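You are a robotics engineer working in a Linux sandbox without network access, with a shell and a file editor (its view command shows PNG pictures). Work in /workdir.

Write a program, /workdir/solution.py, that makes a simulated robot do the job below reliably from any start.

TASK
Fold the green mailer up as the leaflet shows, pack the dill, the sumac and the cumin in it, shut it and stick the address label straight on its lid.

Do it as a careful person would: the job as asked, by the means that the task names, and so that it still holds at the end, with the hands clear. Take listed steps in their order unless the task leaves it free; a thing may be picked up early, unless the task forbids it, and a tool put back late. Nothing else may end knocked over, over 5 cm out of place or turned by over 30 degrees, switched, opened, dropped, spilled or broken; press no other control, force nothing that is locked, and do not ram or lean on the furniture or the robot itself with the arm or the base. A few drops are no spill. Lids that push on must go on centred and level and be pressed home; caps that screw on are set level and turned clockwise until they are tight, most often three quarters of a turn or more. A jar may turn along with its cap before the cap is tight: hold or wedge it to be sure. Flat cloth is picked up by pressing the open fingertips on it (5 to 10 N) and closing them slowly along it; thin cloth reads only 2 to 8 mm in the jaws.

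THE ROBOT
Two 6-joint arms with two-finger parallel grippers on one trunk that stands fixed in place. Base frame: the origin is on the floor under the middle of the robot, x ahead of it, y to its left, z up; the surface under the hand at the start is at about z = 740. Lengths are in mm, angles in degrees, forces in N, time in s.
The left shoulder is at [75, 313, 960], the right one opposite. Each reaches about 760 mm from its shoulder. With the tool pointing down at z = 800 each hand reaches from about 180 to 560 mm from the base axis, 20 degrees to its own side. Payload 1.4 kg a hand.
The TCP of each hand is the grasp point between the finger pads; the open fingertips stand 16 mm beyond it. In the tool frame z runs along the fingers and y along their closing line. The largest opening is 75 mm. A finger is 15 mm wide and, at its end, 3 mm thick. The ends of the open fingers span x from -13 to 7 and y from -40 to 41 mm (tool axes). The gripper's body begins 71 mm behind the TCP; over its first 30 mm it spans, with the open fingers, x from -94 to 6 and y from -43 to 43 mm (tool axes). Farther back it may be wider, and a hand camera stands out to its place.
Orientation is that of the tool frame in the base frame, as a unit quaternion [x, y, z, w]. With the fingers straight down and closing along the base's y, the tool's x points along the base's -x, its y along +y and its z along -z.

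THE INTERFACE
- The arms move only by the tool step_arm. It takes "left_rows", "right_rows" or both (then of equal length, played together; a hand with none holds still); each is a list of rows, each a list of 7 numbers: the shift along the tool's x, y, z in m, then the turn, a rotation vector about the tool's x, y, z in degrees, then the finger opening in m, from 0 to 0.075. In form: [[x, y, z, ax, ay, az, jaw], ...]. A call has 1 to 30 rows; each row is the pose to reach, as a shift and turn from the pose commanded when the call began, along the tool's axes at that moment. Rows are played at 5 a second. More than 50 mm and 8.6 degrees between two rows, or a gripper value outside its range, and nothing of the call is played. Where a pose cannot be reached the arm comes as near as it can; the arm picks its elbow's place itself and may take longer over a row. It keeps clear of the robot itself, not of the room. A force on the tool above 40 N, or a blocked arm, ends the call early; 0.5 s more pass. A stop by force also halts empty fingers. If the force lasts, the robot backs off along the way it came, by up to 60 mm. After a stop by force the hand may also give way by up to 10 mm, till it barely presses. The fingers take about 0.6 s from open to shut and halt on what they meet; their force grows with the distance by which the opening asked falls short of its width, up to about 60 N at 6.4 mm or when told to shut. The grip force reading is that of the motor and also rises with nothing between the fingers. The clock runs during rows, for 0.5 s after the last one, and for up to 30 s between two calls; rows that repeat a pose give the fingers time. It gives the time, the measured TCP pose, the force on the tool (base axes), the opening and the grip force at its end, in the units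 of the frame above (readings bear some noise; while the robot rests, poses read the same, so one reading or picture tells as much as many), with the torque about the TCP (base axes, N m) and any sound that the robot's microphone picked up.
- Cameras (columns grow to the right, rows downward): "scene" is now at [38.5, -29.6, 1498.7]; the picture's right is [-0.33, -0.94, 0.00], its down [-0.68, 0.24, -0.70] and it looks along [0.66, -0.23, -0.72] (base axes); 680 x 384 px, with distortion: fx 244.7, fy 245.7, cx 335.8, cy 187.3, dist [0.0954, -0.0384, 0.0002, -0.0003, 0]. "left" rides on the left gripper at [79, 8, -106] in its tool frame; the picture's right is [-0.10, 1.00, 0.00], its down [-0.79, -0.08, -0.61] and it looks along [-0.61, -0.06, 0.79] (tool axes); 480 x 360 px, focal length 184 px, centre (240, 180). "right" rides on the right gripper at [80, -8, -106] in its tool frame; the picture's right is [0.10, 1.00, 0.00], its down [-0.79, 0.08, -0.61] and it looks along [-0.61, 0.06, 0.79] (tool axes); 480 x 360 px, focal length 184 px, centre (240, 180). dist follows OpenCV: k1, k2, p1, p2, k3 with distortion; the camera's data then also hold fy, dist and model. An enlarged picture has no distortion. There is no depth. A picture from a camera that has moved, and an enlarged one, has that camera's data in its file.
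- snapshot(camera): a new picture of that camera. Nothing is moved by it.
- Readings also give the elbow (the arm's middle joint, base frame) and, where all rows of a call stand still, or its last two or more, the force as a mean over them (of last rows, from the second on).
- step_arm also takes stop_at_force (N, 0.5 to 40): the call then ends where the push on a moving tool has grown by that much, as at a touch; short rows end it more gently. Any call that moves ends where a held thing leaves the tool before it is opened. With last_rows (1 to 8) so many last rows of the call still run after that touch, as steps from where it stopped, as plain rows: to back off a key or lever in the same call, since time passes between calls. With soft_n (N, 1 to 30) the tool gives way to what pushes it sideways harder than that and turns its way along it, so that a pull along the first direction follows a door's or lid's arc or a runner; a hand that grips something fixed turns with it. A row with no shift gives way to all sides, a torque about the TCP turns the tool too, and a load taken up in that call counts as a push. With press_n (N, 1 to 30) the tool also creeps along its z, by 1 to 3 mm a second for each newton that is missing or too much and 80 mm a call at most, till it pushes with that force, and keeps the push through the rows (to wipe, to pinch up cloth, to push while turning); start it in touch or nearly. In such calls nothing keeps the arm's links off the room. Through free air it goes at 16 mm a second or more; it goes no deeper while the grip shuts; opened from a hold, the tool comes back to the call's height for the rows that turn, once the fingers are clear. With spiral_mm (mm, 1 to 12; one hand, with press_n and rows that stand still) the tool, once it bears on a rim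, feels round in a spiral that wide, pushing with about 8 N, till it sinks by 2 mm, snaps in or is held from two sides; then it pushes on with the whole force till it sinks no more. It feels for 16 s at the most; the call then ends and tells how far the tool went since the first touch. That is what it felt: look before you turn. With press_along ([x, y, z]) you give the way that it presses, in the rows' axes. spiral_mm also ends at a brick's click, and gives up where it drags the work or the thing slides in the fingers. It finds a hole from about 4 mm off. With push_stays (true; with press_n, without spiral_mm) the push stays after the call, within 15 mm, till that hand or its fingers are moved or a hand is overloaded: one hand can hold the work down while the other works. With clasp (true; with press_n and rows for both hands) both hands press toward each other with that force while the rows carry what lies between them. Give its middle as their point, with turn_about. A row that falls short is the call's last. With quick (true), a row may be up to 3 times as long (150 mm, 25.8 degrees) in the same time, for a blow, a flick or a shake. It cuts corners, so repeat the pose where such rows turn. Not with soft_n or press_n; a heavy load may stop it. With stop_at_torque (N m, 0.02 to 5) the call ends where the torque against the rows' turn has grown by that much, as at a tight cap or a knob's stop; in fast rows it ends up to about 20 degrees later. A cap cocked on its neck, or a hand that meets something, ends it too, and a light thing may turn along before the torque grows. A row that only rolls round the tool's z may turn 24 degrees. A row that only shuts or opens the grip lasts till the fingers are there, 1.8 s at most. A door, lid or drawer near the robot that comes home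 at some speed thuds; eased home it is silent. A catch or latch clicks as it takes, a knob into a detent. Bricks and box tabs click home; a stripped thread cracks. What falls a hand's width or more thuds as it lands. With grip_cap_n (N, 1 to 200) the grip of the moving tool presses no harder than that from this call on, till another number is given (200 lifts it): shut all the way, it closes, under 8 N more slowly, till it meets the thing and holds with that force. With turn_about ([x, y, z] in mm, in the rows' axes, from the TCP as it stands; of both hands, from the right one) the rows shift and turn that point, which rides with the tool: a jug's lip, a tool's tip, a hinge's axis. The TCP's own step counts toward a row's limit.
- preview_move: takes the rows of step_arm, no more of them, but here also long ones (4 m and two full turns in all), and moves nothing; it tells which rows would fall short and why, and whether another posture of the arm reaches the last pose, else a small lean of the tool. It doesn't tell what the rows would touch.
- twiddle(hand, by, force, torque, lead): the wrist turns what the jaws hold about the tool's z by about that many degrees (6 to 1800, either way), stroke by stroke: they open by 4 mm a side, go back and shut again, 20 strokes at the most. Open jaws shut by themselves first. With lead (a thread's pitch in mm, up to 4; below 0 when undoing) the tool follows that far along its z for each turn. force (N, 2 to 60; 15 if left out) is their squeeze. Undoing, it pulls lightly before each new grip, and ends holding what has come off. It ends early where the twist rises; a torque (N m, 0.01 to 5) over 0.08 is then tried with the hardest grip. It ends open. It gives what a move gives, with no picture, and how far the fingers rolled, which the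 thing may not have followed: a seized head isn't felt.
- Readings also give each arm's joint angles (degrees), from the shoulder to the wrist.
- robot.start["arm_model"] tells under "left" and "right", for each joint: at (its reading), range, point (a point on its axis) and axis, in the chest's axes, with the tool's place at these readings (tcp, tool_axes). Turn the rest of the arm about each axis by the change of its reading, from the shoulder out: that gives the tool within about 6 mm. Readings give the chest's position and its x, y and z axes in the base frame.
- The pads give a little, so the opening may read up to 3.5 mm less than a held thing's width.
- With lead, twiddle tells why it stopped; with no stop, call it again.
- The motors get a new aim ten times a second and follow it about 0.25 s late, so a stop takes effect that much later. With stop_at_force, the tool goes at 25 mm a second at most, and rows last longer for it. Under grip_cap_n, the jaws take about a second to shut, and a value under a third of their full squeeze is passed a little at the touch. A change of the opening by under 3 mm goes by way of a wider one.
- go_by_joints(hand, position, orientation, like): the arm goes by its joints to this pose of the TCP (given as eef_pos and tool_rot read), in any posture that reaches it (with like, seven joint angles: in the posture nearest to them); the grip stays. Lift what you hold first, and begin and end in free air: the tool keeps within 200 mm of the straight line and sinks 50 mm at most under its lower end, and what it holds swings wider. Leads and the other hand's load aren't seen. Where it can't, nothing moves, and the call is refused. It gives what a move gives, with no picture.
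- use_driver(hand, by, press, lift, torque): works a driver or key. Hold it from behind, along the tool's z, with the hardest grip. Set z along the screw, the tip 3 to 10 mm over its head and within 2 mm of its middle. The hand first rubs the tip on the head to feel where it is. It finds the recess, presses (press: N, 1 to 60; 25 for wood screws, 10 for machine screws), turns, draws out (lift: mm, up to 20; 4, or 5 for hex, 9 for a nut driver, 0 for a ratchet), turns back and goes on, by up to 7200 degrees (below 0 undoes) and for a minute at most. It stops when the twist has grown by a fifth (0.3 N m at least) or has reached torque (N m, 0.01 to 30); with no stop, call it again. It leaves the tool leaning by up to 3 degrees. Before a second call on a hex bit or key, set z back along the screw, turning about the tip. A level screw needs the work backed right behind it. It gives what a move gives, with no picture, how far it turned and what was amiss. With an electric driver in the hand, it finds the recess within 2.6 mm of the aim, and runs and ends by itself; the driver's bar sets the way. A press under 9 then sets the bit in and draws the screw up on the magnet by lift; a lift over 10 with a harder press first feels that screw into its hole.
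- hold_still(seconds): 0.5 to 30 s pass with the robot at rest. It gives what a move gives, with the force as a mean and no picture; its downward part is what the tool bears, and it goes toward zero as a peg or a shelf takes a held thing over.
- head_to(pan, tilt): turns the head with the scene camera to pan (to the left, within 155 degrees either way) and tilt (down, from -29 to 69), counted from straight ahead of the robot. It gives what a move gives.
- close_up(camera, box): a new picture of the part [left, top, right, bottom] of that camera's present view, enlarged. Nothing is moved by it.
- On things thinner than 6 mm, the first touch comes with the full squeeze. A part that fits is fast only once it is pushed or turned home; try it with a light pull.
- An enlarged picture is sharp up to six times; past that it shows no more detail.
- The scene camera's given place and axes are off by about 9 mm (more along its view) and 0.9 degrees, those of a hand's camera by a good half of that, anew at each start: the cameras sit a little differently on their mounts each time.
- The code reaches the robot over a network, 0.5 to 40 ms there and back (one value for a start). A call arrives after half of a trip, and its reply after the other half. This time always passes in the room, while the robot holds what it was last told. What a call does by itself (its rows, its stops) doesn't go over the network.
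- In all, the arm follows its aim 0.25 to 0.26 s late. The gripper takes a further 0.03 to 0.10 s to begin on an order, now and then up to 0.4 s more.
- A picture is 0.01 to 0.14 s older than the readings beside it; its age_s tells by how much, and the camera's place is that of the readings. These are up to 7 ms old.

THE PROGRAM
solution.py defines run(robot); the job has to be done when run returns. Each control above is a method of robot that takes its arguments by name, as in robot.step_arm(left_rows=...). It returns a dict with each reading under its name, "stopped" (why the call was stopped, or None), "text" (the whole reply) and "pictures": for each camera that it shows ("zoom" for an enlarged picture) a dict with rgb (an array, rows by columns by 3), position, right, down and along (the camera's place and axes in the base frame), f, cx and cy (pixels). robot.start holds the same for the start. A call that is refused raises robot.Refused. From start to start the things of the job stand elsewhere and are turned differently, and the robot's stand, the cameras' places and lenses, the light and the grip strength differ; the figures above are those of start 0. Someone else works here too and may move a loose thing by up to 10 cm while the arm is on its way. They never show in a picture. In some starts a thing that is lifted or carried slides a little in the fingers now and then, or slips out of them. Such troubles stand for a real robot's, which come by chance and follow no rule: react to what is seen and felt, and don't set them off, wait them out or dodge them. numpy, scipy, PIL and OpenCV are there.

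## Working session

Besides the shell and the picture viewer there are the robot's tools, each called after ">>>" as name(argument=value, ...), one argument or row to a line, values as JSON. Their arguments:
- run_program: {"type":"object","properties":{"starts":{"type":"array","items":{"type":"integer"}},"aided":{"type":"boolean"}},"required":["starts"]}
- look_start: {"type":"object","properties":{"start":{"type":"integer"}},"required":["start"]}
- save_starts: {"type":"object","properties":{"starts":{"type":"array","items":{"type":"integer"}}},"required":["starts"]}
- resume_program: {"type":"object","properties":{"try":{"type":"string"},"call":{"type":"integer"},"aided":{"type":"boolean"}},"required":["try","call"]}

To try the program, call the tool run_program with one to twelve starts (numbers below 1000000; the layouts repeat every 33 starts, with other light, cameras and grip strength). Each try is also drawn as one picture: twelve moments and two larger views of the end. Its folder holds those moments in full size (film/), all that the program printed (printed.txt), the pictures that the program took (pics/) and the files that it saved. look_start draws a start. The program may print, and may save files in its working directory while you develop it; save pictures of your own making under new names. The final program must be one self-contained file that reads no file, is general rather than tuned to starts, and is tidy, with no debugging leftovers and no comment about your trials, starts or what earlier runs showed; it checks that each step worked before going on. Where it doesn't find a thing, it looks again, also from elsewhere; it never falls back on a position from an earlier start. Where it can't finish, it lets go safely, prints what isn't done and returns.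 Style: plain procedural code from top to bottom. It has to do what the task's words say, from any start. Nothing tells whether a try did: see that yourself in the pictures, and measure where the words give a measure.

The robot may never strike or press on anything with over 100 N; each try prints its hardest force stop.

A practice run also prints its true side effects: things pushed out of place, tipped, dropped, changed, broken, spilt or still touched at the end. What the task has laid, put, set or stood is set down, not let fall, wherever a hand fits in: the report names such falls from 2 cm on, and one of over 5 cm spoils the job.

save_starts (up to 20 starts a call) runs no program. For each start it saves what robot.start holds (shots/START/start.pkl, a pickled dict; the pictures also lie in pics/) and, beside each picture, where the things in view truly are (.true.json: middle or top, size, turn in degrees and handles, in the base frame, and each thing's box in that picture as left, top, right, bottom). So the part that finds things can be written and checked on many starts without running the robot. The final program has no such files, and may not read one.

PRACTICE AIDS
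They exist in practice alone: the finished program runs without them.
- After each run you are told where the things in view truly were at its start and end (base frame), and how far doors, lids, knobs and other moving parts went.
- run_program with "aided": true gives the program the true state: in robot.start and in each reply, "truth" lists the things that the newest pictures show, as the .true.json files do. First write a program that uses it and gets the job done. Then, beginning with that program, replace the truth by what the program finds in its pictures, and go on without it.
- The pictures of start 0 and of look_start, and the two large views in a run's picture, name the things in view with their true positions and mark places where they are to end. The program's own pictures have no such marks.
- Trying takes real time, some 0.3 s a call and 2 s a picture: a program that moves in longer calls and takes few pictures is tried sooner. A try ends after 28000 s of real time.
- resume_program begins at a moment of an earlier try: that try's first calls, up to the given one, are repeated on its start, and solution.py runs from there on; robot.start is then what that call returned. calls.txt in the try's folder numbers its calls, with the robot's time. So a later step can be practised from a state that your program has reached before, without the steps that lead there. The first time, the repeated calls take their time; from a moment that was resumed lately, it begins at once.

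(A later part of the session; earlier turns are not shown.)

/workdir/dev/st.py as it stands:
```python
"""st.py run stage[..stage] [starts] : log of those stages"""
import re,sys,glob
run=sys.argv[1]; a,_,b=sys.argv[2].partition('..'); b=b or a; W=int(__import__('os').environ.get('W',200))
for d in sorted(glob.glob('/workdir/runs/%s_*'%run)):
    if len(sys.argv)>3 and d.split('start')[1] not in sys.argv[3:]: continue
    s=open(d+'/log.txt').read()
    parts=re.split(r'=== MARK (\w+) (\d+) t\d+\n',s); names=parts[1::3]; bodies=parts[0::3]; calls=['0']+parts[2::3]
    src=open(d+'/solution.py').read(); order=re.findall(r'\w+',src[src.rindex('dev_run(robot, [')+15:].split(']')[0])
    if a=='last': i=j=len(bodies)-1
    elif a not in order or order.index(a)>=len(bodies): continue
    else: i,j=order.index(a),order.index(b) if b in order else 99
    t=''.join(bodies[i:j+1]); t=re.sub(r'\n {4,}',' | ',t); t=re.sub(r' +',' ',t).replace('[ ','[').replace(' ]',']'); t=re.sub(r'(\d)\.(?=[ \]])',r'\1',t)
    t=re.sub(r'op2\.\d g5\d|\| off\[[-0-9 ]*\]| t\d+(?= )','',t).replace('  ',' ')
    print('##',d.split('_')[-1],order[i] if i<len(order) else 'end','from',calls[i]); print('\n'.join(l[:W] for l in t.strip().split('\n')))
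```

>>> run_program(
  starts=[262,253,255,260,231,250,239,246,234,238,261,247],
)

```text
start 262: the program ran to its end; ended at 800 s after 551 calls; force stops 0; side effects: none; picture: runs/073_start262/film.png
truly, at the start (base frame, mm): green mailer middle [471.0, 35.0, 741.0], turned -81.0 degrees; dill middle [409.0, 362.0, 759.0], turned -104.0 degrees; green mailer inside top [475.0, 36.0, 743.0], turned -81.0 degrees; sumac middle [492.0, 342.0, 759.0], turned -104.0 degrees; cumin middle [574.0, 322.0, 759.0], turned -104.0 degrees; address label middle [486.0, -341.0, 815.0], turned -119.0 degrees; green mailer right front ear middle [419.0, -85.0, 741.0], turned to -0.0 degrees (shut 90.0, open 0.0); green mailer front wall middle [400.0, 24.0, 741.0], turned to 0.0 degrees (shut 90.0, open 0.0); green mailer left front ear middle [383.0, 132.0, 741.0], turned to -0.0 degrees (shut 90.0, open 0.0); green mailer right outer wall middle [491.0, -83.0, 741.0], turned to -0.0 degrees (shut 90.0, open 0.0); green mailer right wall top middle [496.0, -112.0, 741.0], turned to -0.0 degrees (shut 90.0, open 0.0); green mailer right inner wall middle [500.0, -141.0, 741.0], turned to 0.0 degrees (shut 90.0, open 0.0); green mailer left outer wall middle [452.0, 154.0, 741.0], turned to -0.0 degrees (shut 90.0, open 0.0); green mailer right back ear middle [560.0, -61.0, 741.0], turned to 0.0 degrees (shut 90.0, open 0.0); green mailer back wall middle [543.0, 47.0, 741.0], turned to -0.0 degrees (shut 90.0, open 0.0); green mailer left wall top middle [447.0, 183.0, 741.0], turned to -0.0 degrees (shut 90.0, open 0.0)
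truly, at the end (base frame, mm): green mailer middle [403.0, 8.0, 741.0], turned -88.0 degrees; cumin middle [409.0, 56.0, 754.0], turned -166.0 degrees; address label middle [408.0, -13.0, 794.0], turned -88.0 degrees; white parcel board middle [492.0, 342.0, 744.0], turned -104.0 degrees; label feeder middle [527.0, -364.0, 777.0], turned -119.0 degrees; green mailer left wall top middle [400.0, 98.0, 795.0], turned to 84.1 degrees (shut 90.0, open 0.0); green mailer left front ear middle [373.0, 98.0, 767.0], turned to 89.4 degrees (shut 90.0, open 0.0); green mailer left outer wall middle [400.0, 102.0, 768.0], turned to 89.5 degrees (shut 90.0, open 0.0); green mailer left inner wall middle [400.0, 95.0, 770.0], turned to 95.1 degrees (shut 90.0, open 0.0); green mailer left lid wing middle [401.0, 91.0, 773.0], turned to 88.8 degrees (shut 90.0, open 0.0)
truly, parts that move: green mailer right front ear turns from 90 (shut) to 0 (open) degrees: -0 at the start, -1.4 to 169.1 on the way, 89.4 at the end; green mailer front wall turns from 90 (shut) to 0 (open) degrees: 0 at the start, -0.6 to 135 on the way, 88.8 at the end; green mailer left front ear turns from 90 (shut) to 0 (open) degrees: -0 at the start, -1.4 to 165.4 on the way, 89.4 at the end; green mailer right outer wall turns from 90 (shut) to 0 (open) degrees: -0 at the start, -0.1 to 90.3 on the way, 89.5 at the end; green mailer right wall top turns from 90 (shut) to 0 (open) degrees: -0 at the start, -0.7 to 98.9 on the way, 81 at the end; green mailer right inner wall turns from 90 (shut) to 0 (open) degrees: 0 at the start, 0 to 108.3 on the way, 98.1 at the end; green mailer left outer wall turns from 90 (shut) to 0 (open) degrees: -0 at the start, -0.1 to 90.5 on the way, 89.5 at the end;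 green mailer right back ear turns from 90 (shut) to 0 (open) degrees: 0 at the start, -4.2 to 153.2 on the way, 89.4 at the end
Trouble in pack: the cumin is not where it was seen.
The mailer is folded, packed, shut and labelled.

start 253: the program ran to its end; ended at 798 s after 552 calls; force stops 0; side effects: none; picture: runs/073_start253/film.png
truly, at the start (base frame, mm): green mailer middle [349.0, -31.0, 741.0], turned -88.0 degrees; dill middle [517.0, 376.0, 759.0], turned 141.0 degrees; green mailer inside top [353.0, -31.0, 743.0], turned -88.0 degrees; sumac middle [464.0, 310.0, 759.0], turned 141.0 degrees; cumin middle [411.0, 244.0, 759.0], turned 141.0 degrees; green mailer left inner wall middle [343.0, 147.0, 741.0], turned to -0.0 degrees (shut 90.0, open 0.0); green mailer right outer wall middle [352.0, -151.0, 741.0], turned to -0.0 degrees (shut 90.0, open 0.0); green mailer left wall top middle [344.0, 119.0, 741.0], turned to -0.0 degrees (shut 90.0, open 0.0); green mailer right front ear middle [280.0, -143.0, 741.0], turned to -0.0 degrees (shut 90.0, open 0.0); green mailer front wall middle [276.0, -33.0, 741.0], turned to 0.0 degrees (shut 90.0, open 0.0); green mailer right wall top middle [353.0, -181.0, 741.0], turned to -0.0 degrees (shut 90.0, open 0.0); green mailer left outer wall middle [345.0, 89.0, 741.0], turned to -0.0 degrees (shut 90.0, open 0.0); green mailer right back ear middle [423.0, -139.0, 741.0], turned to 0.0 degrees (shut 90.0, open 0.0); green mailer back wall middle [422.0, -29.0, 741.0], turned to -0.0 degrees (shut 90.0, open 0.0); green mailer right inner wall middle [354.0, -210.0, 741.0], turned to 0.0 degrees (shut 90.0, open 0.0); green mailer left back ear middle [417.0, 81.0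, 741.0], turned to 0.0 degrees (shut 90.0, open 0.0)
truly, at the end (base frame, mm): green mailer middle [427.0, 17.0, 741.0], turned -75.0 degrees; dill middle [446.0, -29.0, 754.0], turned 87.0 degrees; sumac middle [434.0, 13.0, 754.0], turned 96.0 degrees; cumin middle [421.0, 63.0, 754.0], turned 105.0 degrees; address label middle [435.0, -1.0, 794.0], turned -75.0 degrees; label feeder middle [384.0, -447.0, 777.0], turned -98.0 degrees; white parcel board middle [467.0, 314.0, 744.0], turned 141.0 degrees; green mailer left wall top middle [404.0, 104.0, 795.0], turned to 81.7 degrees (shut 90.0, open 0.0); green mailer left front ear middle [377.0, 97.0, 767.0], turned to 89.4 degrees (shut 90.0, open 0.0); green mailer left outer wall middle [403.0, 108.0, 768.0], turned to 89.5 degrees (shut 90.0, open 0.0)
truly, parts that move: green mailer left inner wall turns from 90 (shut) to 0 (open) degrees: -0 at the start, -0 to 109.7 on the way, 97.4 at the end; green mailer right outer wall turns from 90 (shut) to 0 (open) degrees: -0 at the start, -0.1 to 90.3 on the way, 89.5 at the end; green mailer left wall top turns from 90 (shut) to 0 (open) degrees: -0 at the start, -0 to 98.3 on the way, 81.7 at the end; green mailer right front ear turns from 90 (shut) to 0 (open) degrees: -0 at the start, -2.8 to 167 on the way, 89.4 at the end; green mailer front wall turns from 90 (shut) to 0 (open) degrees: 0 at the start, -1.8 to 135.8 on the way, 87.7 at the end; green mailer right wall top turns from 90 (shut) to 0 (open) degrees: -0 at the start, -0.7 to 98.7 on the way, 83.6 at the end; green mailer left outer wall turns from 90 (shut) to 0 (open) degrees: -0 at the start, -0.1 to 90.5 on the way, 89.5 at the end; green mailer right back ear turns from 90 (shut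) to 0 (open) degrees: 0 at the start, -3.7 to 161.8 on the way, 89.4 at the end
The mailer is folded, packed, shut and labelled.

start 255: the program ran to its end; ended at 878 s after 595 calls; force stops 0; side effects: none; picture: runs/073_start255/film.png
truly, at the start (base frame, mm): green mailer middle [351.0, -79.0, 741.0], turned -71.0 degrees; dill middle [586.0, 331.0, 759.0], turned 87.0 degrees; green mailer inside top [355.0, -78.0, 743.0], turned -71.0 degrees; sumac middle [501.0, 335.0, 759.0], turned 87.0 degrees; cumin middle [416.0, 338.0, 759.0], turned 87.0 degrees; address label middle [344.0, -428.0, 815.0], turned -62.0 degrees; green mailer front wall middle [282.0, -103.0, 741.0], turned to 0.0 degrees (shut 90.0, open 0.0); green mailer left front ear middle [247.0, 1.0, 741.0], turned to -0.0 degrees (shut 90.0, open 0.0); green mailer left inner wall middle [292.0, 90.0, 741.0], turned to -0.0 degrees (shut 90.0, open 0.0); green mailer left outer wall middle [311.0, 34.0, 741.0], turned to -0.0 degrees (shut 90.0, open 0.0); green mailer left wall top middle [301.0, 62.0, 741.0], turned to -0.0 degrees (shut 90.0, open 0.0); green mailer right front ear middle [320.0, -206.0, 741.0], turned to -0.0 degrees (shut 90.0, open 0.0); green mailer back wall middle [420.0, -55.0, 741.0], turned to -0.0 degrees (shut 90.0, open 0.0); green mailer left back ear middle [382.0, 48.0, 741.0], turned to 0.0 degrees (shut 90.0, open 0.0); green mailer right outer wall middle [391.0, -192.0, 741.0], turned to -0.0 degrees (shut 90.0, open 0.0); green mailer right wall top middle [401.0, -220.0, 741.0], turned to -0.0 degrees (shut 90.0, open 0.0)
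truly, at the end (base frame, mm): green mailer middle [432.0, 37.0, 741.0], turned -74.0 degrees; dill middle [449.0, -7.0, 754.0], turned 46.0 degrees; cumin middle [427.0, 82.0, 754.0], turned 38.0 degrees; address label middle [439.0, 18.0, 794.0], turned -74.0 degrees; label feeder middle [386.0, -405.0, 777.0], turned -62.0 degrees; white parcel board middle [501.0, 334.0, 744.0], turned 87.0 degrees; green mailer left wall top middle [407.0, 124.0, 795.0], turned to 82.3 degrees (shut 90.0, open 0.0); green mailer left front ear middle [381.0, 116.0, 767.0], turned to 89.4 degrees (shut 90.0, open 0.0); green mailer left outer wall middle [406.0, 127.0, 768.0], turned to 89.5 degrees (shut 90.0, open 0.0); green mailer left inner wall middle [408.0, 120.0, 770.0], turned to 96.8 degrees (shut 90.0, open 0.0); green mailer left lid wing middle [410.0, 117.0, 773.0], turned to 88.8 degrees (shut 90.0, open 0.0)
truly, parts that move: green mailer front wall turns from 90 (shut) to 0 (open) degrees: 0 at the start, -1.8 to 136 on the way, 88.8 at the end; green mailer left front ear turns from 90 (shut) to 0 (open) degrees: -0 at the start, -3 to 168 on the way, 89.4 at the end; green mailer left inner wall turns from 90 (shut) to 0 (open) degrees: -0 at the start, -0 to 104.4 on the way, 96.8 at the end; green mailer left outer wall turns from 90 (shut) to 0 (open) degrees: -0 at the start, -0.1 to 90.5 on the way, 89.5 at the end; green mailer left wall top turns from 90 (shut) to 0 (open) degrees: -0 at the start, -0 to 98.6 on the way, 82.3 at the end; green mailer right front ear turns from 90 (shut) to 0 (open) degrees: -0 at the start, -3 to 167.8 on the way, 89.4 at the end; green mailer back wall turns from 90 (shut) to 0 (open) degrees: -0 at the start, -0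 to 91.5 on the way, 91.4 at the end; green mailer left back ear turns from 90 (shut) to 0 (open) degrees: 0 at the start, -1.1 to 156.3 on the way, 89.4 at the end
Trouble in pack: the dill is not where it was seen.
Trouble in left_wing: the left wing crease stands at only 1 degrees.
The mailer is folded, packed, shut and labelled.

start 260: the program ran to its end; ended at 805 s after 555 calls; force stops 0; side effects: none; picture: runs/073_start260/film.png
truly, at the start (base frame, mm): green mailer middle [489.0, -116.0, 741.0], turned -79.0 degrees; dill middle [466.0, 304.0, 759.0], turned -129.0 degrees; green mailer inside top [493.0, -115.0, 743.0], turned -79.0 degrees; sumac middle [532.0, 251.0, 759.0], turned -129.0 degrees; cumin middle [599.0, 198.0, 759.0], turned -129.0 degrees; address label middle [617.0, -435.0, 815.0], turned -53.0 degrees; green mailer right inner wall middle [525.0, -291.0, 741.0], turned to 0.0 degrees (shut 90.0, open 0.0); green mailer right front ear middle [441.0, -237.0, 741.0], turned to -0.0 degrees (shut 90.0, open 0.0); green mailer right wall top middle [519.0, -263.0, 741.0], turned to -0.0 degrees (shut 90.0, open 0.0); label feeder middle [656.0, -406.0, 777.0], turned -53.0 degrees; green mailer right outer wall middle [513.0, -233.0, 741.0], turned to -0.0 degrees (shut 90.0, open 0.0); white parcel board middle [532.0, 251.0, 744.0], turned -129.0 degrees
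truly, at the end (base frame, mm): green mailer middle [467.0, -8.0, 741.0], turned -75.0 degrees; green mailer inside top [471.0, -7.0, 743.0], turned -75.0 degrees; cumin middle [460.0, 45.0, 754.0], turned -159.0 degrees; address label middle [475.0, -31.0, 794.0], turned -76.0 degrees; white parcel board middle [534.0, 252.0, 744.0], turned -128.0 degrees
truly, parts that move: green mailer right inner wall turns from 90 (shut) to 0 (open) degrees: 0 at the start, 0 to 107.3 on the way, 97.1 at the end; green mailer right front ear turns from 90 (shut) to 0 (open) degrees: -0 at the start, -1.9 to 167.3 on the way, 89.4 at the end; green mailer right wall top turns from 90 (shut) to 0 (open) degrees: -0 at the start, -0.7 to 98.8 on the way, 82 at the end; green mailer right outer wall turns from 90 (shut) to 0 (open) degrees: -0 at the start, -0.1 to 90.3 on the way, 89.5 at the end; green mailer front wall turns from 90 (shut) to 0 (open) degrees: 0 at the start, 0 to 135.3 on the way, 88.8 at the end; green mailer left outer wall turns from 90 (shut) to 0 (open) degrees: -0 at the start, -0.1 to 90.5 on the way, 89.5 at the end; green mailer left wall top turns from 90 (shut) to 0 (open) degrees: -0 at the start, -0 to 98.4 on the way, 83.2 at the end; green mailer left inner wall turns from 90 (shut) to 0 (open) degrees: -0 at the start, -0 to 102.7 on the way, 95.9 at the end
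The mailer is folded, packed, shut and labelled.

start 231: the program ran to its end; ended at 783 s after 532 calls; force stops 0; side effects: none; picture: runs/073_start231/film.png
truly, at the start (base frame, mm): green mailer middle [472.0, -2.0, 741.0], turned -79.0 degrees; dill middle [614.0, 224.0, 759.0], turned 27.0 degrees; green mailer inside top [476.0, -1.0, 743.0], turned -79.0 degrees; sumac middle [575.0, 300.0, 759.0], turned 27.0 degrees; cumin middle [537.0, 376.0, 759.0], turned 27.0 degrees; address label middle [453.0, -445.0, 815.0], turned -58.0 degrees; label feeder middle [494.0, -419.0, 777.0], turned -58.0 degrees; green mailer right inner wall middle [505.0, -177.0, 741.0], turned to 0.0 degrees (shut 90.0, open 0.0); green mailer right front ear middle [422.0, -123.0, 741.0], turned to -0.0 degrees (shut 90.0, open 0.0); green mailer right wall top middle [500.0, -149.0, 741.0], turned to -0.0 degrees (shut 90.0, open 0.0)
truly, at the end (base frame, mm): green mailer middle [434.0, 21.0, 741.0], turned -74.0 degrees; cumin middle [425.0, 66.0, 754.0], turned -27.0 degrees; address label middle [440.0, 0.0, 794.0], turned -74.0 degrees; label feeder middle [494.0, -419.0, 777.0], turned -58.0 degrees; green mailer left wall top middle [409.0, 107.0, 795.0], turned to 82.3 degrees (shut 90.0, open 0.0); green mailer left front ear middle [383.0, 100.0, 767.0], turned to 89.4 degrees (shut 90.0, open 0.0); green mailer left outer wall middle [408.0, 111.0, 768.0], turned to 89.5 degrees (shut 90.0, open 0.0)
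truly, parts that move: green mailer right inner wall turns from 90 (shut) to 0 (open) degrees: 0 at the start, 0 to 99.1 on the way, 97.9 at the end; green mailer right front ear turns from 90 (shut) to 0 (open) degrees: -0 at the start, -3.2 to 168.2 on the way, 89.4 at the end; green mailer right wall top turns from 90 (shut) to 0 (open) degrees: -0 at the start, -0.8 to 99 on the way, 81.2 at the end; green mailer left inner wall turns from 90 (shut) to 0 (open) degrees: -0 at the start, -0 to 101.2 on the way, 96.9 at the end; green mailer left wall top turns from 90 (shut) to 0 (open) degrees: -0 at the start, -0 to 98.5 on the way, 82.3 at the end; green mailer left outer wall turns from 90 (shut) to 0 (open) degrees: -0 at the start, -0.1 to 90.5 on the way, 89.5 at the end; green mailer left front ear turns from 90 (shut) to 0 (open) degrees: -0 at the start, -3.2 to 168.2 on the way, 89.4 at the end; green mailer left back ear turns from 90 (shut) to 0 (open) degrees: 0 at the start, -1.1 to 151.4 on the way, 89.4 at the end
The mailer is folded, packed, shut and labelled.

start 250: the program ran to its end; ended at 841 s after 563 calls; force stops 0; side effects: none; picture: runs/073_start250/film.png
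truly, at the start (base frame, mm): green mailer middle [365.0, -44.0, 741.0], turned -89.0 degrees; dill middle [336.0, 478.0, 759.0], turned -147.0 degrees; green mailer inside top [369.0, -44.0, 743.0], turned -89.0 degrees; sumac middle [382.0, 406.0, 759.0], turned -147.0 degrees; cumin middle [429.0, 335.0, 759.0], turned -147.0 degrees; address label middle [399.0, -329.0, 815.0], turned -109.0 degrees; green mailer front wall middle [293.0, -44.0, 741.0], turned to 0.0 degrees (shut 90.0, open 0.0); green mailer left front ear middle [293.0, 65.0, 741.0], turned to -0.0 degrees (shut 90.0, open 0.0); green mailer right front ear middle [295.0, -154.0, 741.0], turned to -0.0 degrees (shut 90.0, open 0.0); green mailer left inner wall middle [364.0, 135.0, 741.0], turned to -0.0 degrees (shut 90.0, open 0.0); green mailer left wall top middle [364.0, 106.0, 741.0], turned to -0.0 degrees (shut 90.0, open 0.0); green mailer left outer wall middle [364.0, 76.0, 741.0], turned to -0.0 degrees (shut 90.0, open 0.0); green mailer right outer wall middle [367.0, -164.0, 741.0], turned to -0.0 degrees (shut 90.0, open 0.0); green mailer back wall middle [439.0, -43.0, 741.0], turned to -0.0 degrees (shut 90.0, open 0.0); green mailer right wall top middle [367.0, -194.0, 741.0], turned to -0.0 degrees (shut 90.0, open 0.0); green mailer left back ear middle [436.0, 67.0, 741.0], turned to 0.0 degrees (shut 90.0, open 0.0)
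truly, at the end (base frame, mm): green mailer middle [403.0, 3.0, 741.0], turned -87.0 degrees; dill middle [412.0, -46.0, 754.0], turned 121.0 degrees; cumin middle [409.0, 49.0, 754.0], turned 148.0 degrees; address label middle [407.0, -17.0, 794.0], turned -87.0 degrees; white parcel board middle [382.0, 407.0, 744.0], turned -147.0 degrees; label feeder middle [445.0, -345.0, 777.0], turned -109.0 degrees; green mailer left wall top middle [399.0, 93.0, 795.0], turned to 82.0 degrees (shut 90.0, open 0.0); green mailer left front ear middle [370.0, 91.0, 768.0], turned to 89.4 degrees (shut 90.0, open 0.0); green mailer left outer wall middle [399.0, 96.0, 768.0], turned to 89.5 degrees (shut 90.0, open 0.0)
truly, parts that move: green mailer front wall turns from 90 (shut) to 0 (open) degrees: 0 at the start, -1.6 to 135.5 on the way, 86 at the end; green mailer left front ear turns from 90 (shut) to 0 (open) degrees: -0 at the start, -2.3 to 166.7 on the way, 89.4 at the end; green mailer right front ear turns from 90 (shut) to 0 (open) degrees: -0 at the start, -2.3 to 167.2 on the way, 89.4 at the end; green mailer left inner wall turns from 90 (shut) to 0 (open) degrees: -0 at the start, -0 to 104.2 on the way, 97.1 at the end; green mailer left wall top turns from 90 (shut) to 0 (open) degrees: -0 at the start, -0 to 98.3 on the way, 82 at the end; green mailer left outer wall turns from 90 (shut) to 0 (open) degrees: -0 at the start, -0.1 to 90.5 on the way, 89.5 at the end; green mailer right outer wall turns from 90 (shut) to 0 (open) degrees: -0 at the start, -0.1 to 90.3 on the way, 89.5 at the end; green mailer back wall turns from 90 (shut) to 0 (open) degrees: -0 at the start, -0 to 91.5 on the way, 91.4 at the end
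The mailer is folded, packed, shut and labelled.

start 239: the program ran to its end; ended at 800 s after 552 calls; force stops 0; side effects: none; picture: runs/073_start239/film.png
truly, at the start (base frame, mm): green mailer middle [390.0, 27.0, 741.0], turned -102.0 degrees; dill middle [483.0, 315.0, 759.0], turned 19.0 degrees; green mailer inside top [394.0, 26.0, 743.0], turned -102.0 degrees; sumac middle [456.0, 395.0, 759.0], turned 19.0 degrees; cumin middle [428.0, 476.0, 759.0], turned 19.0 degrees; address label middle [384.0, -281.0, 815.0], turned -103.0 degrees; green mailer left inner wall middle [428.0, 202.0, 741.0], turned to -0.0 degrees (shut 90.0, open 0.0); label feeder middle [431.0, -292.0, 777.0], turned -103.0 degrees; green mailer left wall top middle [422.0, 173.0, 741.0], turned to -0.0 degrees (shut 90.0, open 0.0); white parcel board middle [456.0, 395.0, 744.0], turned 19.0 degrees; green mailer left front ear middle [344.0, 149.0, 741.0], turned to -0.0 degrees (shut 90.0, open 0.0); green mailer left outer wall middle [416.0, 144.0, 741.0], turned to -0.0 degrees (shut 90.0, open 0.0); green mailer left back ear middle [483.0, 119.0, 741.0], turned to 0.0 degrees (shut 90.0, open 0.0); green mailer right inner wall middle [352.0, -148.0, 741.0], turned to 0.0 degrees (shut 90.0, open 0.0); green mailer front wall middle [319.0, 42.0, 741.0], turned to 0.0 degrees (shut 90.0, open 0.0); green mailer left lid wing middle [553.0, 95.0, 741.0], turned to 0.0 degrees (shut 90.0, open 0.0)
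truly, at the end (base frame, mm): green mailer middle [410.0, 10.0, 741.0], turned -89.0 degrees; cumin middle [416.0, 57.0, 754.0], turned -67.0 degrees; address label middle [412.0, -6.0, 794.0], turned -88.0 degrees; white parcel board middle [456.0, 398.0, 744.0], turned 18.0 degrees; label feeder middle [431.0, -292.0, 777.0], turned -103.0 degrees; green mailer left wall top middle [408.0, 100.0, 795.0], turned to 82.7 degrees (shut 90.0, open 0.0); green mailer left front ear middle [381.0, 100.0, 767.0], turned to 89.4 degrees (shut 90.0, open 0.0); green mailer left outer wall middle [408.0, 104.0, 768.0], turned to 89.5 degrees (shut 90.0, open 0.0); green mailer left inner wall middle [408.0, 97.0, 770.0], turned to 96.5 degrees (shut 90.0, open 0.0)
truly, parts that move: green mailer left inner wall turns from 90 (shut) to 0 (open) degrees: -0 at the start, -0 to 102 on the way, 96.5 at the end; green mailer left wall top turns from 90 (shut) to 0 (open) degrees: -0 at the start, -0 to 98.5 on the way, 82.7 at the end; green mailer left front ear turns from 90 (shut) to 0 (open) degrees: -0 at the start, -3.1 to 167.7 on the way, 89.4 at the end; green mailer left outer wall turns from 90 (shut) to 0 (open) degrees: -0 at the start, -0.1 to 90.5 on the way, 89.5 at the end; green mailer left back ear turns from 90 (shut) to 0 (open) degrees: 0 at the start, -1.1 to 152.9 on the way, 89.4 at the end; green mailer right inner wall turns from 90 (shut) to 0 (open) degrees: 0 at the start, 0 to 100.1 on the way, 96.3 at the end; green mailer front wall turns from 90 (shut) to 0 (open) degrees: 0 at the start, -1.7 to 136 on the way, 88.8 at the end; green mailer left lid wing turns from 90 (shut) to 0 (open) degrees: 0 at the start, 0 to 149.5 on the way, 88.8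 at the end
The mailer is folded, packed, shut and labelled.

start 246: the program ran to its end; ended at 888 s after 574 calls; force stops 0; side effects: none; picture: runs/073_start246/film.png
truly, at the start (base frame, mm): green mailer middle [482.0, 13.0, 741.0], turned -87.0 degrees; dill middle [698.0, 320.0, 759.0], turned 91.0 degrees; green mailer inside top [486.0, 13.0, 743.0], turned -87.0 degrees; sumac middle [613.0, 318.0, 759.0], turned 91.0 degrees; cumin middle [528.0, 317.0, 759.0], turned 91.0 degrees; address label middle [556.0, -420.0, 815.0], turned -63.0 degrees; green mailer front wall middle [410.0, 9.0, 741.0], turned to 0.0 degrees (shut 90.0, open 0.0); green mailer right front ear middle [417.0, -100.0, 741.0], turned to -0.0 degrees (shut 90.0, open 0.0); green mailer left front ear middle [405.0, 119.0, 741.0], turned to -0.0 degrees (shut 90.0, open 0.0); green mailer right outer wall middle [489.0, -107.0, 741.0], turned to -0.0 degrees (shut 90.0, open 0.0); green mailer right wall top middle [490.0, -137.0, 741.0], turned to -0.0 degrees (shut 90.0, open 0.0); green mailer right inner wall middle [492.0, -166.0, 741.0], turned to 0.0 degrees (shut 90.0, open 0.0); green mailer left outer wall middle [476.0, 133.0, 741.0], turned to -0.0 degrees (shut 90.0, open 0.0); green mailer left wall top middle [475.0, 163.0, 741.0], turned to -0.0 degrees (shut 90.0, open 0.0); green mailer back wall middle [555.0, 17.0, 741.0], turned to -0.0 degrees (shut 90.0, open 0.0); green mailer right back ear middle [559.0, -93.0, 741.0], turned to 0.0 degrees (shut 90.0, open 0.0)
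truly, at the end (base frame, mm): green mailer middle [477.0, 14.0, 741.0], turned -72.0 degrees; cumin middle [468.0, 58.0, 754.0], turned 46.0 degrees; address label middle [556.0, -420.0, 815.0], turned -63.0 degrees; label feeder middle [598.0, -398.0, 777.0], turned -63.0 degrees
truly, parts that move: green mailer front wall turns from 90 (shut) to 0 (open) degrees: 0 at the start, 0 to 135 on the way, 85.8 at the end; green mailer right front ear turns from 90 (shut) to 0 (open) degrees: -0 at the start, -1.4 to 167.3 on the way, 89.4 at the end; green mailer left front ear turns from 90 (shut) to 0 (open) degrees: -0 at the start, -1.4 to 167.9 on the way, 89.4 at the end; green mailer right outer wall turns from 90 (shut) to 0 (open) degrees: -0 at the start, -0.1 to 90.4 on the way, 89.5 at the end; green mailer right wall top turns from 90 (shut) to 0 (open) degrees: -0 at the start, -0.8 to 98.6 on the way, 81.3 at the end; green mailer right inner wall turns from 90 (shut) to 0 (open) degrees: 0 at the start, 0 to 99.5 on the way, 97.8 at the end; green mailer left outer wall turns from 90 (shut) to 0 (open) degrees: -0 at the start, -0.1 to 90.5 on the way, 89.5 at the end; green mailer left wall top turns from 90 (shut) to 0 (open) degrees: -0 at the start, -0 to 98.2 on the way, 81.3 at the end
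The label does not show in the hand; it is laid as it was gripped.
Trouble in press_label: the label does not lie straight on the lid.
Trouble in press_label: the label does not lie straight on the lid.
Not done: pressing the label down.

start 234: the program ran to its end; ended at 948 s after 628 calls; force stops 0; side effects: none; picture: runs/073_start234/film.png
truly, at the start (base frame, mm): green mailer middle [336.0, 95.0, 741.0], turned -74.0 degrees; dill middle [396.0, 424.0, 759.0], turned -106.0 degrees; green mailer inside top [340.0, 96.0, 743.0], turned -74.0 degrees; sumac middle [478.0, 401.0, 759.0], turned -106.0 degrees; cumin middle [560.0, 378.0, 759.0], turned -106.0 degrees; address label middle [379.0, -282.0, 815.0], turned -56.0 degrees; green mailer right front ear middle [299.0, -31.0, 741.0], turned to -0.0 degrees (shut 90.0, open 0.0); green mailer front wall middle [267.0, 74.0, 741.0], turned to 0.0 degrees (shut 90.0, open 0.0); green mailer right outer wall middle [370.0, -20.0, 741.0], turned to -0.0 degrees (shut 90.0, open 0.0); green mailer right wall top middle [378.0, -49.0, 741.0], turned to -0.0 degrees (shut 90.0, open 0.0); green mailer right inner wall middle [387.0, -77.0, 741.0], turned to 0.0 degrees (shut 90.0, open 0.0); green mailer right back ear middle [436.0, 10.0, 741.0], turned to 0.0 degrees (shut 90.0, open 0.0); green mailer left inner wall middle [286.0, 266.0, 741.0], turned to -0.0 degrees (shut 90.0, open 0.0); green mailer left wall top middle [294.0, 239.0, 741.0], turned to -0.0 degrees (shut 90.0, open 0.0); green mailer left outer wall middle [303.0, 210.0, 741.0], turned to -0.0 degrees (shut 90.0, open 0.0); green mailer back wall middle [407.0, 115.0, 741.0], turned to -0.0 degrees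 (shut 90.0, open 0.0)
truly, at the end (base frame, mm): green mailer middle [429.0, 12.0, 741.0], turned -74.0 degrees; cumin middle [422.0, 65.0, 754.0], turned -160.0 degrees; address label middle [436.0, -11.0, 794.0], turned -75.0 degrees; label feeder middle [419.0, -254.0, 777.0], turned -56.0 degrees; white parcel board middle [479.0, 403.0, 744.0], turned -105.0 degrees; green mailer left wall top middle [405.0, 99.0, 795.0], turned to 82.0 degrees (shut 90.0, open 0.0); green mailer left front ear middle [378.0, 91.0, 767.0], turned to 89.4 degrees (shut 90.0, open 0.0)
truly, parts that move: green mailer right front ear turns from 90 (shut) to 0 (open) degrees: -0 at the start, -2.9 to 156.2 on the way, 89.4 at the end; green mailer front wall turns from 90 (shut) to 0 (open) degrees: 0 at the start, -1.5 to 135.9 on the way, 88.7 at the end; green mailer right outer wall turns from 90 (shut) to 0 (open) degrees: -0 at the start, -0.2 to 90.3 on the way, 89.5 at the end; green mailer right wall top turns from 90 (shut) to 0 (open) degrees: -0 at the start, -0.6 to 98.8 on the way, 82.4 at the end; green mailer right inner wall turns from 90 (shut) to 0 (open) degrees: 0 at the start, 0 to 108.4 on the way, 96.8 at the end; green mailer right back ear turns from 90 (shut) to 0 (open) degrees: 0 at the start, -3.8 to 153.8 on the way, 89.4 at the end; green mailer left inner wall turns from 90 (shut) to 0 (open) degrees: -0 at the start, -0 to 109.7 on the way, 97.1 at the end; green mailer left wall top turns from 90 (shut) to 0 (open) degrees: -0 at the start, -0 to 98.4 on the way, 82 at the end
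Trouble in right_wing: the right wing crease stands at only 23 degrees.
Trouble in right_wing: the right wing crease stands at only 55 degrees.
The mailer is folded, packed, shut and labelled.

start 238: the program ran to its end; ended at 788 s after 538 calls; force stops 0; side effects: none; picture: runs/073_start238/film.png
truly, at the start (base frame, mm): green mailer middle [402.0, -9.0, 741.0], turned -94.0 degrees; dill middle [488.0, 413.0, 759.0], turned 138.0 degrees; green mailer inside top [406.0, -10.0, 743.0], turned -94.0 degrees; sumac middle [431.0, 349.0, 759.0], turned 138.0 degrees; cumin middle [375.0, 286.0, 759.0], turned 138.0 degrees; address label middle [459.0, -262.0, 815.0], turned -124.0 degrees; green mailer left inner wall middle [416.0, 169.0, 741.0], turned to -0.0 degrees (shut 90.0, open 0.0); green mailer left front ear middle [339.0, 106.0, 741.0], turned to -0.0 degrees (shut 90.0, open 0.0); green mailer left wall top middle [413.0, 140.0, 741.0], turned to -0.0 degrees (shut 90.0, open 0.0); white parcel board middle [431.0, 349.0, 744.0], turned 138.0 degrees; green mailer left outer wall middle [411.0, 110.0, 741.0], turned to -0.0 degrees (shut 90.0, open 0.0); label feeder middle [499.0, -289.0, 777.0], turned -124.0 degrees; green mailer left back ear middle [481.0, 94.0, 741.0], turned to 0.0 degrees (shut 90.0, open 0.0); green mailer right inner wall middle [388.0, -188.0, 741.0], turned to 0.0 degrees (shut 90.0, open 0.0); green mailer front wall middle [329.0, -4.0, 741.0], turned to 0.0 degrees (shut 90.0, open 0.0); green mailer right wall top middle [390.0, -159.0, 741.0], turned to -0.0 degrees (shut 90.0, open 0.0)
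truly, at the end (base frame, mm): green mailer middle [408.0, 12.0, 741.0], turned -89.0 degrees; dill middle [418.0, -35.0, 754.0], turned 64.0 degrees; cumin middle [415.0, 58.0, 754.0], turned 81.0 degrees; address label middle [413.0, -13.0, 794.0], turned -90.0 degrees; white parcel board middle [432.0, 350.0, 744.0], turned 138.0 degrees; label feeder middle [499.0, -289.0, 777.0], turned -124.0 degrees; green mailer left wall top middle [407.0, 102.0, 795.0], turned to 82.4 degrees (shut 90.0, open 0.0); green mailer left front ear middle [379.0, 102.0, 767.0], turned to 89.4 degrees (shut 90.0, open 0.0); green mailer left outer wall middle [407.0, 106.0, 768.0], turned to 89.5 degrees (shut 90.0, open 0.0); green mailer left inner wall middle [407.0, 98.0, 770.0], turned to 96.7 degrees (shut 90.0, open 0.0)
truly, parts that move: green mailer left inner wall turns from 90 (shut) to 0 (open) degrees: -0 at the start, -0 to 108.5 on the way, 96.7 at the end; green mailer left front ear turns from 90 (shut) to 0 (open) degrees: -0 at the start, -1.9 to 164.9 on the way, 89.4 at the end; green mailer left wall top turns from 90 (shut) to 0 (open) degrees: -0 at the start, -0 to 98.8 on the way, 82.4 at the end; green mailer left outer wall turns from 90 (shut) to 0 (open) degrees: -0 at the start, -0.1 to 90.5 on the way, 89.5 at the end; green mailer left back ear turns from 90 (shut) to 0 (open) degrees: 0 at the start, -1.1 to 154.1 on the way, 89.4 at the end; green mailer right inner wall turns from 90 (shut) to 0 (open) degrees: 0 at the start, 0 to 108.9 on the way, 98.3 at the end; green mailer front wall turns from 90 (shut) to 0 (open) degrees: 0 at the start, -1.7 to 135.3 on the way, 87.6 at the end; green mailer right wall top turns from 90 (shut) to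 0 (open) degrees: -0 at the start, -0.7 to 99.1 on the way, 80.9 at the end
The mailer is folded, packed, shut and labelled.

start 261: the program ran to its end; ended at 833 s after 565 calls; force stops 0; side effects: none; picture: runs/073_start261/film.png
truly, at the start (base frame, mm): green mailer middle [367.0, 7.0, 741.0], turned -97.0 degrees; dill middle [466.0, 280.0, 759.0], turned -10.0 degrees; green mailer inside top [371.0, 6.0, 743.0], turned -97.0 degrees; sumac middle [481.0, 363.0, 759.0], turned -10.0 degrees; cumin middle [496.0, 447.0, 759.0], turned -10.0 degrees; address label middle [342.0, -341.0, 815.0], turned -59.0 degrees; label feeder middle [383.0, -316.0, 777.0], turned -59.0 degrees; green mailer left inner wall middle [388.0, 184.0, 741.0], turned to -0.0 degrees (shut 90.0, open 0.0); green mailer left wall top middle [385.0, 156.0, 741.0], turned to -0.0 degrees (shut 90.0, open 0.0); green mailer left front ear middle [309.0, 124.0, 741.0], turned to -0.0 degrees (shut 90.0, open 0.0); green mailer right inner wall middle [345.0, -171.0, 741.0], turned to 0.0 degrees (shut 90.0, open 0.0); green mailer left outer wall middle [381.0, 126.0, 741.0], turned to -0.0 degrees (shut 90.0, open 0.0); green mailer right wall top middle [349.0, -142.0, 741.0], turned to -0.0 degrees (shut 90.0, open 0.0); green mailer left back ear middle [451.0, 107.0, 741.0], turned to 0.0 degrees (shut 90.0, open 0.0); white parcel board middle [481.0, 363.0, 744.0], turned -10.0 degrees; green mailer right outer wall middle [352.0, -112.0, 741.0], turned to -0.0 degrees (shut 90.0, open 0.0)
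truly, at the end (base frame, mm): green mailer middle [426.0, 10.0, 741.0], turned -76.0 degrees; cumin middle [418.0, 59.0, 754.0], turned -74.0 degrees; address label middle [431.0, -10.0, 794.0], turned -76.0 degrees; label feeder middle [383.0, -316.0, 777.0], turned -59.0 degrees; white parcel board middle [481.0, 363.0, 744.0], turned -10.0 degrees; green mailer left wall top middle [403.0, 98.0, 795.0], turned to 82.2 degrees (shut 90.0, open 0.0); green mailer left front ear middle [377.0, 91.0, 767.0], turned to 89.4 degrees (shut 90.0, open 0.0); green mailer left outer wall middle [402.0, 101.0, 768.0], turned to 89.5 degrees (shut 90.0, open 0.0)
truly, parts that move: green mailer left inner wall turns from 90 (shut) to 0 (open) degrees: -0 at the start, -0 to 108.3 on the way, 96.9 at the end; green mailer left wall top turns from 90 (shut) to 0 (open) degrees: -0 at the start, -0 to 98.4 on the way, 82.2 at the end; green mailer left front ear turns from 90 (shut) to 0 (open) degrees: -0 at the start, -3 to 163.6 on the way, 89.4 at the end; green mailer right inner wall turns from 90 (shut) to 0 (open) degrees: 0 at the start, 0 to 108.3 on the way, 98.1 at the end; green mailer left outer wall turns from 90 (shut) to 0 (open) degrees: -0 at the start, -0.1 to 90.5 on the way, 89.5 at the end; green mailer right wall top turns from 90 (shut) to 0 (open) degrees: -0 at the start, -0.8 to 98.9 on the way, 81.1 at the end; green mailer left back ear turns from 90 (shut) to 0 (open) degrees: 0 at the start, -1.1 to 161.5 on the way, 89.4 at the end; green mailer right outer wall turns from 90 (shut) to 0 (open) degrees: -0 at the start, -0.1 to 90.4 on the way, 89.5 at the end
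The mailer is folded, packed, shut and labelled.

start 247: the program ran to its end; ended at 795 s after 553 calls; force stops 0; side effects: none; picture: runs/073_start247/film.png
truly, at the start (base frame, mm): green mailer middle [419.0, -71.0, 741.0], turned -68.0 degrees; dill middle [511.0, 259.0, 759.0], turned 58.0 degrees; green mailer inside top [423.0, -70.0, 743.0], turned -68.0 degrees; sumac middle [439.0, 304.0, 759.0], turned 58.0 degrees; cumin middle [367.0, 349.0, 759.0], turned 58.0 degrees; address label middle [433.0, -364.0, 815.0], turned -80.0 degrees; green mailer front wall middle [351.0, -98.0, 741.0], turned to 0.0 degrees (shut 90.0, open 0.0); green mailer left front ear middle [312.0, 4.0, 741.0], turned to -0.0 degrees (shut 90.0, open 0.0); green mailer left outer wall middle [375.0, 40.0, 741.0], turned to -0.0 degrees (shut 90.0, open 0.0); green mailer right front ear middle [393.0, -200.0, 741.0], turned to -0.0 degrees (shut 90.0, open 0.0); green mailer left wall top middle [364.0, 68.0, 741.0], turned to -0.0 degrees (shut 90.0, open 0.0); green mailer back wall middle [487.0, -44.0, 741.0], turned to -0.0 degrees (shut 90.0, open 0.0); green mailer right outer wall middle [463.0, -183.0, 741.0], turned to -0.0 degrees (shut 90.0, open 0.0); green mailer left inner wall middle [353.0, 95.0, 741.0], turned to -0.0 degrees (shut 90.0, open 0.0); green mailer left back ear middle [445.0, 57.0, 741.0], turned to 0.0 degrees (shut 90.0, open 0.0); green mailer right wall top middle [474.0, -211.0, 741.0], turned to -0.0 degrees (shut 90.0, open 0.0)
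truly, at the end (base frame, mm): green mailer middle [392.0, 10.0, 741.0], turned -89.0 degrees; dill middle [400.0, -41.0, 754.0], turned 4.0 degrees; cumin middle [398.0, 55.0, 754.0], turned -11.0 degrees; address label middle [399.0, -8.0, 794.0], turned -90.0 degrees; label feeder middle [480.0, -356.0, 777.0], turned -80.0 degrees; white parcel board middle [439.0, 304.0, 744.0], turned 58.0 degrees; green mailer left wall top middle [392.0, 100.0, 795.0], turned to 81.6 degrees (shut 90.0, open 0.0); green mailer left front ear middle [364.0, 100.0, 767.0], turned to 89.4 degrees (shut 90.0, open 0.0); green mailer left outer wall middle [392.0, 104.0, 768.0], turned to 89.5 degrees (shut 90.0, open 0.0)
truly, parts that move: green mailer front wall turns from 90 (shut) to 0 (open) degrees: 0 at the start, -1.6 to 138.2 on the way, 87.9 at the end; green mailer left front ear turns from 90 (shut) to 0 (open) degrees: -0 at the start, -7.3 to 169.1 on the way, 89.4 at the end; green mailer left outer wall turns from 90 (shut) to 0 (open) degrees: -0 at the start, -0.1 to 90.5 on the way, 89.5 at the end; green mailer right front ear turns from 90 (shut) to 0 (open) degrees: -0 at the start, -7.3 to 167.1 on the way, 89.4 at the end; green mailer left wall top turns from 90 (shut) to 0 (open) degrees: -0 at the start, -0 to 98.6 on the way, 81.6 at the end; green mailer back wall turns from 90 (shut) to 0 (open) degrees: -0 at the start, -0 to 91.5 on the way, 91.4 at the end; green mailer right outer wall turns from 90 (shut) to 0 (open) degrees: -0 at the start, -0.1 to 90.3 on the way, 89.5 at the end; green mailer left inner wall turns from 90 (shut) to 0 (open) degrees: -0 at the start, -0 to 106.9 on the way, 97.5 at the end
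The mailer is folded, packed, shut and labelled.
```

```bash
cd /workdir; W=150 python3 dev/st.py 073 put_label_on 246 | head -24; for s in 262 253 255 260 231 250 239 234 238 261 247; do echo "== $s $(grep -E '^label \[' runs/073_start$s/log.txt | tail -1 | sed 's/.*\]//') $(sed -n '/^seen/,$p' runs/073_start$s/log.txt | sed 's/  */ /g; s/R\[[^]]*\]//; s/^#[0-9]* t[0-9]*//; s/ F\[.*//' | grep -E '^seen|deep|raised|in hand' | tail -4 | tr '\n' '|')"; done
```

```text
## start246 put_label_on from 478
label [545 -413 -64 75] 1.00 | look#485 191/9 front=86 box[456 18 -78]
turned [456.5 18.4 -78.4] | look#489 192/13 box[468 22 -72]
turned [467.7 22.4 -72.4]
label [545.5 -412.5 -63.6 75] 180 60
seen [540.2 -420 -62.9 82.3] 1.0
seen [542 -417.8 -62.8 81.2] 1.0
#497 deep R[445 -75 82] e[1 0 1] F[0 0 1] r[2 -1 -1] op35.1 g0
#501 raised R[445 -82 84] e[-1 -1 0] F[-2 0 0] op5.9 g0
#503 pinched R[445 -82 85] e[0 -1 0] F[-2 0 0]
#505 peeled R[444 -74 145] e[0 -2 0] F[1 2 -2]
in hand [0 0 0 -3] 0
in hand [0 0 0 -3] 0
in hand [0 0 0 -3] 0
grip (180, 60, array([-0., -0., -0]))
#521 laid R[19 -22 62] e[0 0 -1] F[1 -1 2]
#524 pinned L[17 20 57] e[-2 0 -2] F[-1 -1 6] R[19 -22 62] e[0 0 -1] F[2 -1 3] r[2 -1 0]
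#527 drawn L[17 20 57] e[-2 0 -2] F[-1 -2 7] R[19 -47 65] e[0 0 -1] F[0 2 -4] r[2 -1 -1] op6.2 g0
== 262  0 60 seen [ 478.3 -335.4 -118.7 80.7] 1.0| deep  e[0 1 1]| raised  e[0 0 0]|in hand [-4.1 -4.2 -0.6 -4. ] 0.6|
== 253  180 45 seen [ 343.5 -433.3 -97.4 76.2] 1.0| deep  e[0 0 0]| raised  e[0 0 1]|in hand [ 3.1 -2. -0.8 -2.2] 0.9|
== 255  180 50 seen [ 339.5 -438.1 -61.8 77.3] 1.0| deep  e[-1 1 1]| raised  e[-1 0 0]|in hand [ 1.8 -6.6 -0.2 -2.9] 0.8|
== 260  180 60 seen [ 611.1 -454.4 -52.6 79.7] 1.0| deep  e[1 0 1]| raised  e[0 -1 1]|in hand [ 1.2 0.2 0.1 -3.4] 0.8|
== 231  180 60 seen [ 445.5 -449.8 -58.1 82.4] 0.9| deep  e[1 1 0]| raised  e[0 -1 0]|in hand [ 3.6 1.9 -1. -2.3] 0.9|
== 250  0 55 seen [ 391.4 -322.4 -108.7 76.2] 1.0| deep  e[-1 0 -1]| raised  e[0 0 1]|in hand [-0.2 -4.5 -0.1 -3.3] 0.9|
== 239  0 50 seen [ 372.8 -277.7 -102.3 77.3] 0.9| deep  e[-1 0 0]| raised  e[-1 1 0]|in hand [-1.1 -3.3 -0.9 -3.4] 0.8|
== 234  180 60 seen [ 383.3 -277.8 -56.4 80.2] 1.0| deep  e[0 -1 0]| raised  e[-1 0 0]|in hand [ 1.2 1.7 -0.4 -2.7] 0.9|
== 238  0 60 seen [ 454.1 -256.9 -122.9 78.3] 1.0| deep  e[0 0 1]| raised  e[1 -1 1]|in hand [-6.3 -4.5 -0.1 -5.1] 0.7|
== 261  180 55 seen [ 346.3 -330.7 -57.8 78.8] 1.0| deep  e[0 -1 -1]| raised  e[1 0 -1]|in hand [ 0.7 -1. -0.9 -2.9] 0.8|
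== 247  0 50 seen [ 436.6 -362.6 -80. 77.3] 0.9| deep  e[0 1 1]| raised  e[0 -1 -1]|in hand [ 2.9 -4.8 -0.7 -2.9] 0.8|
```

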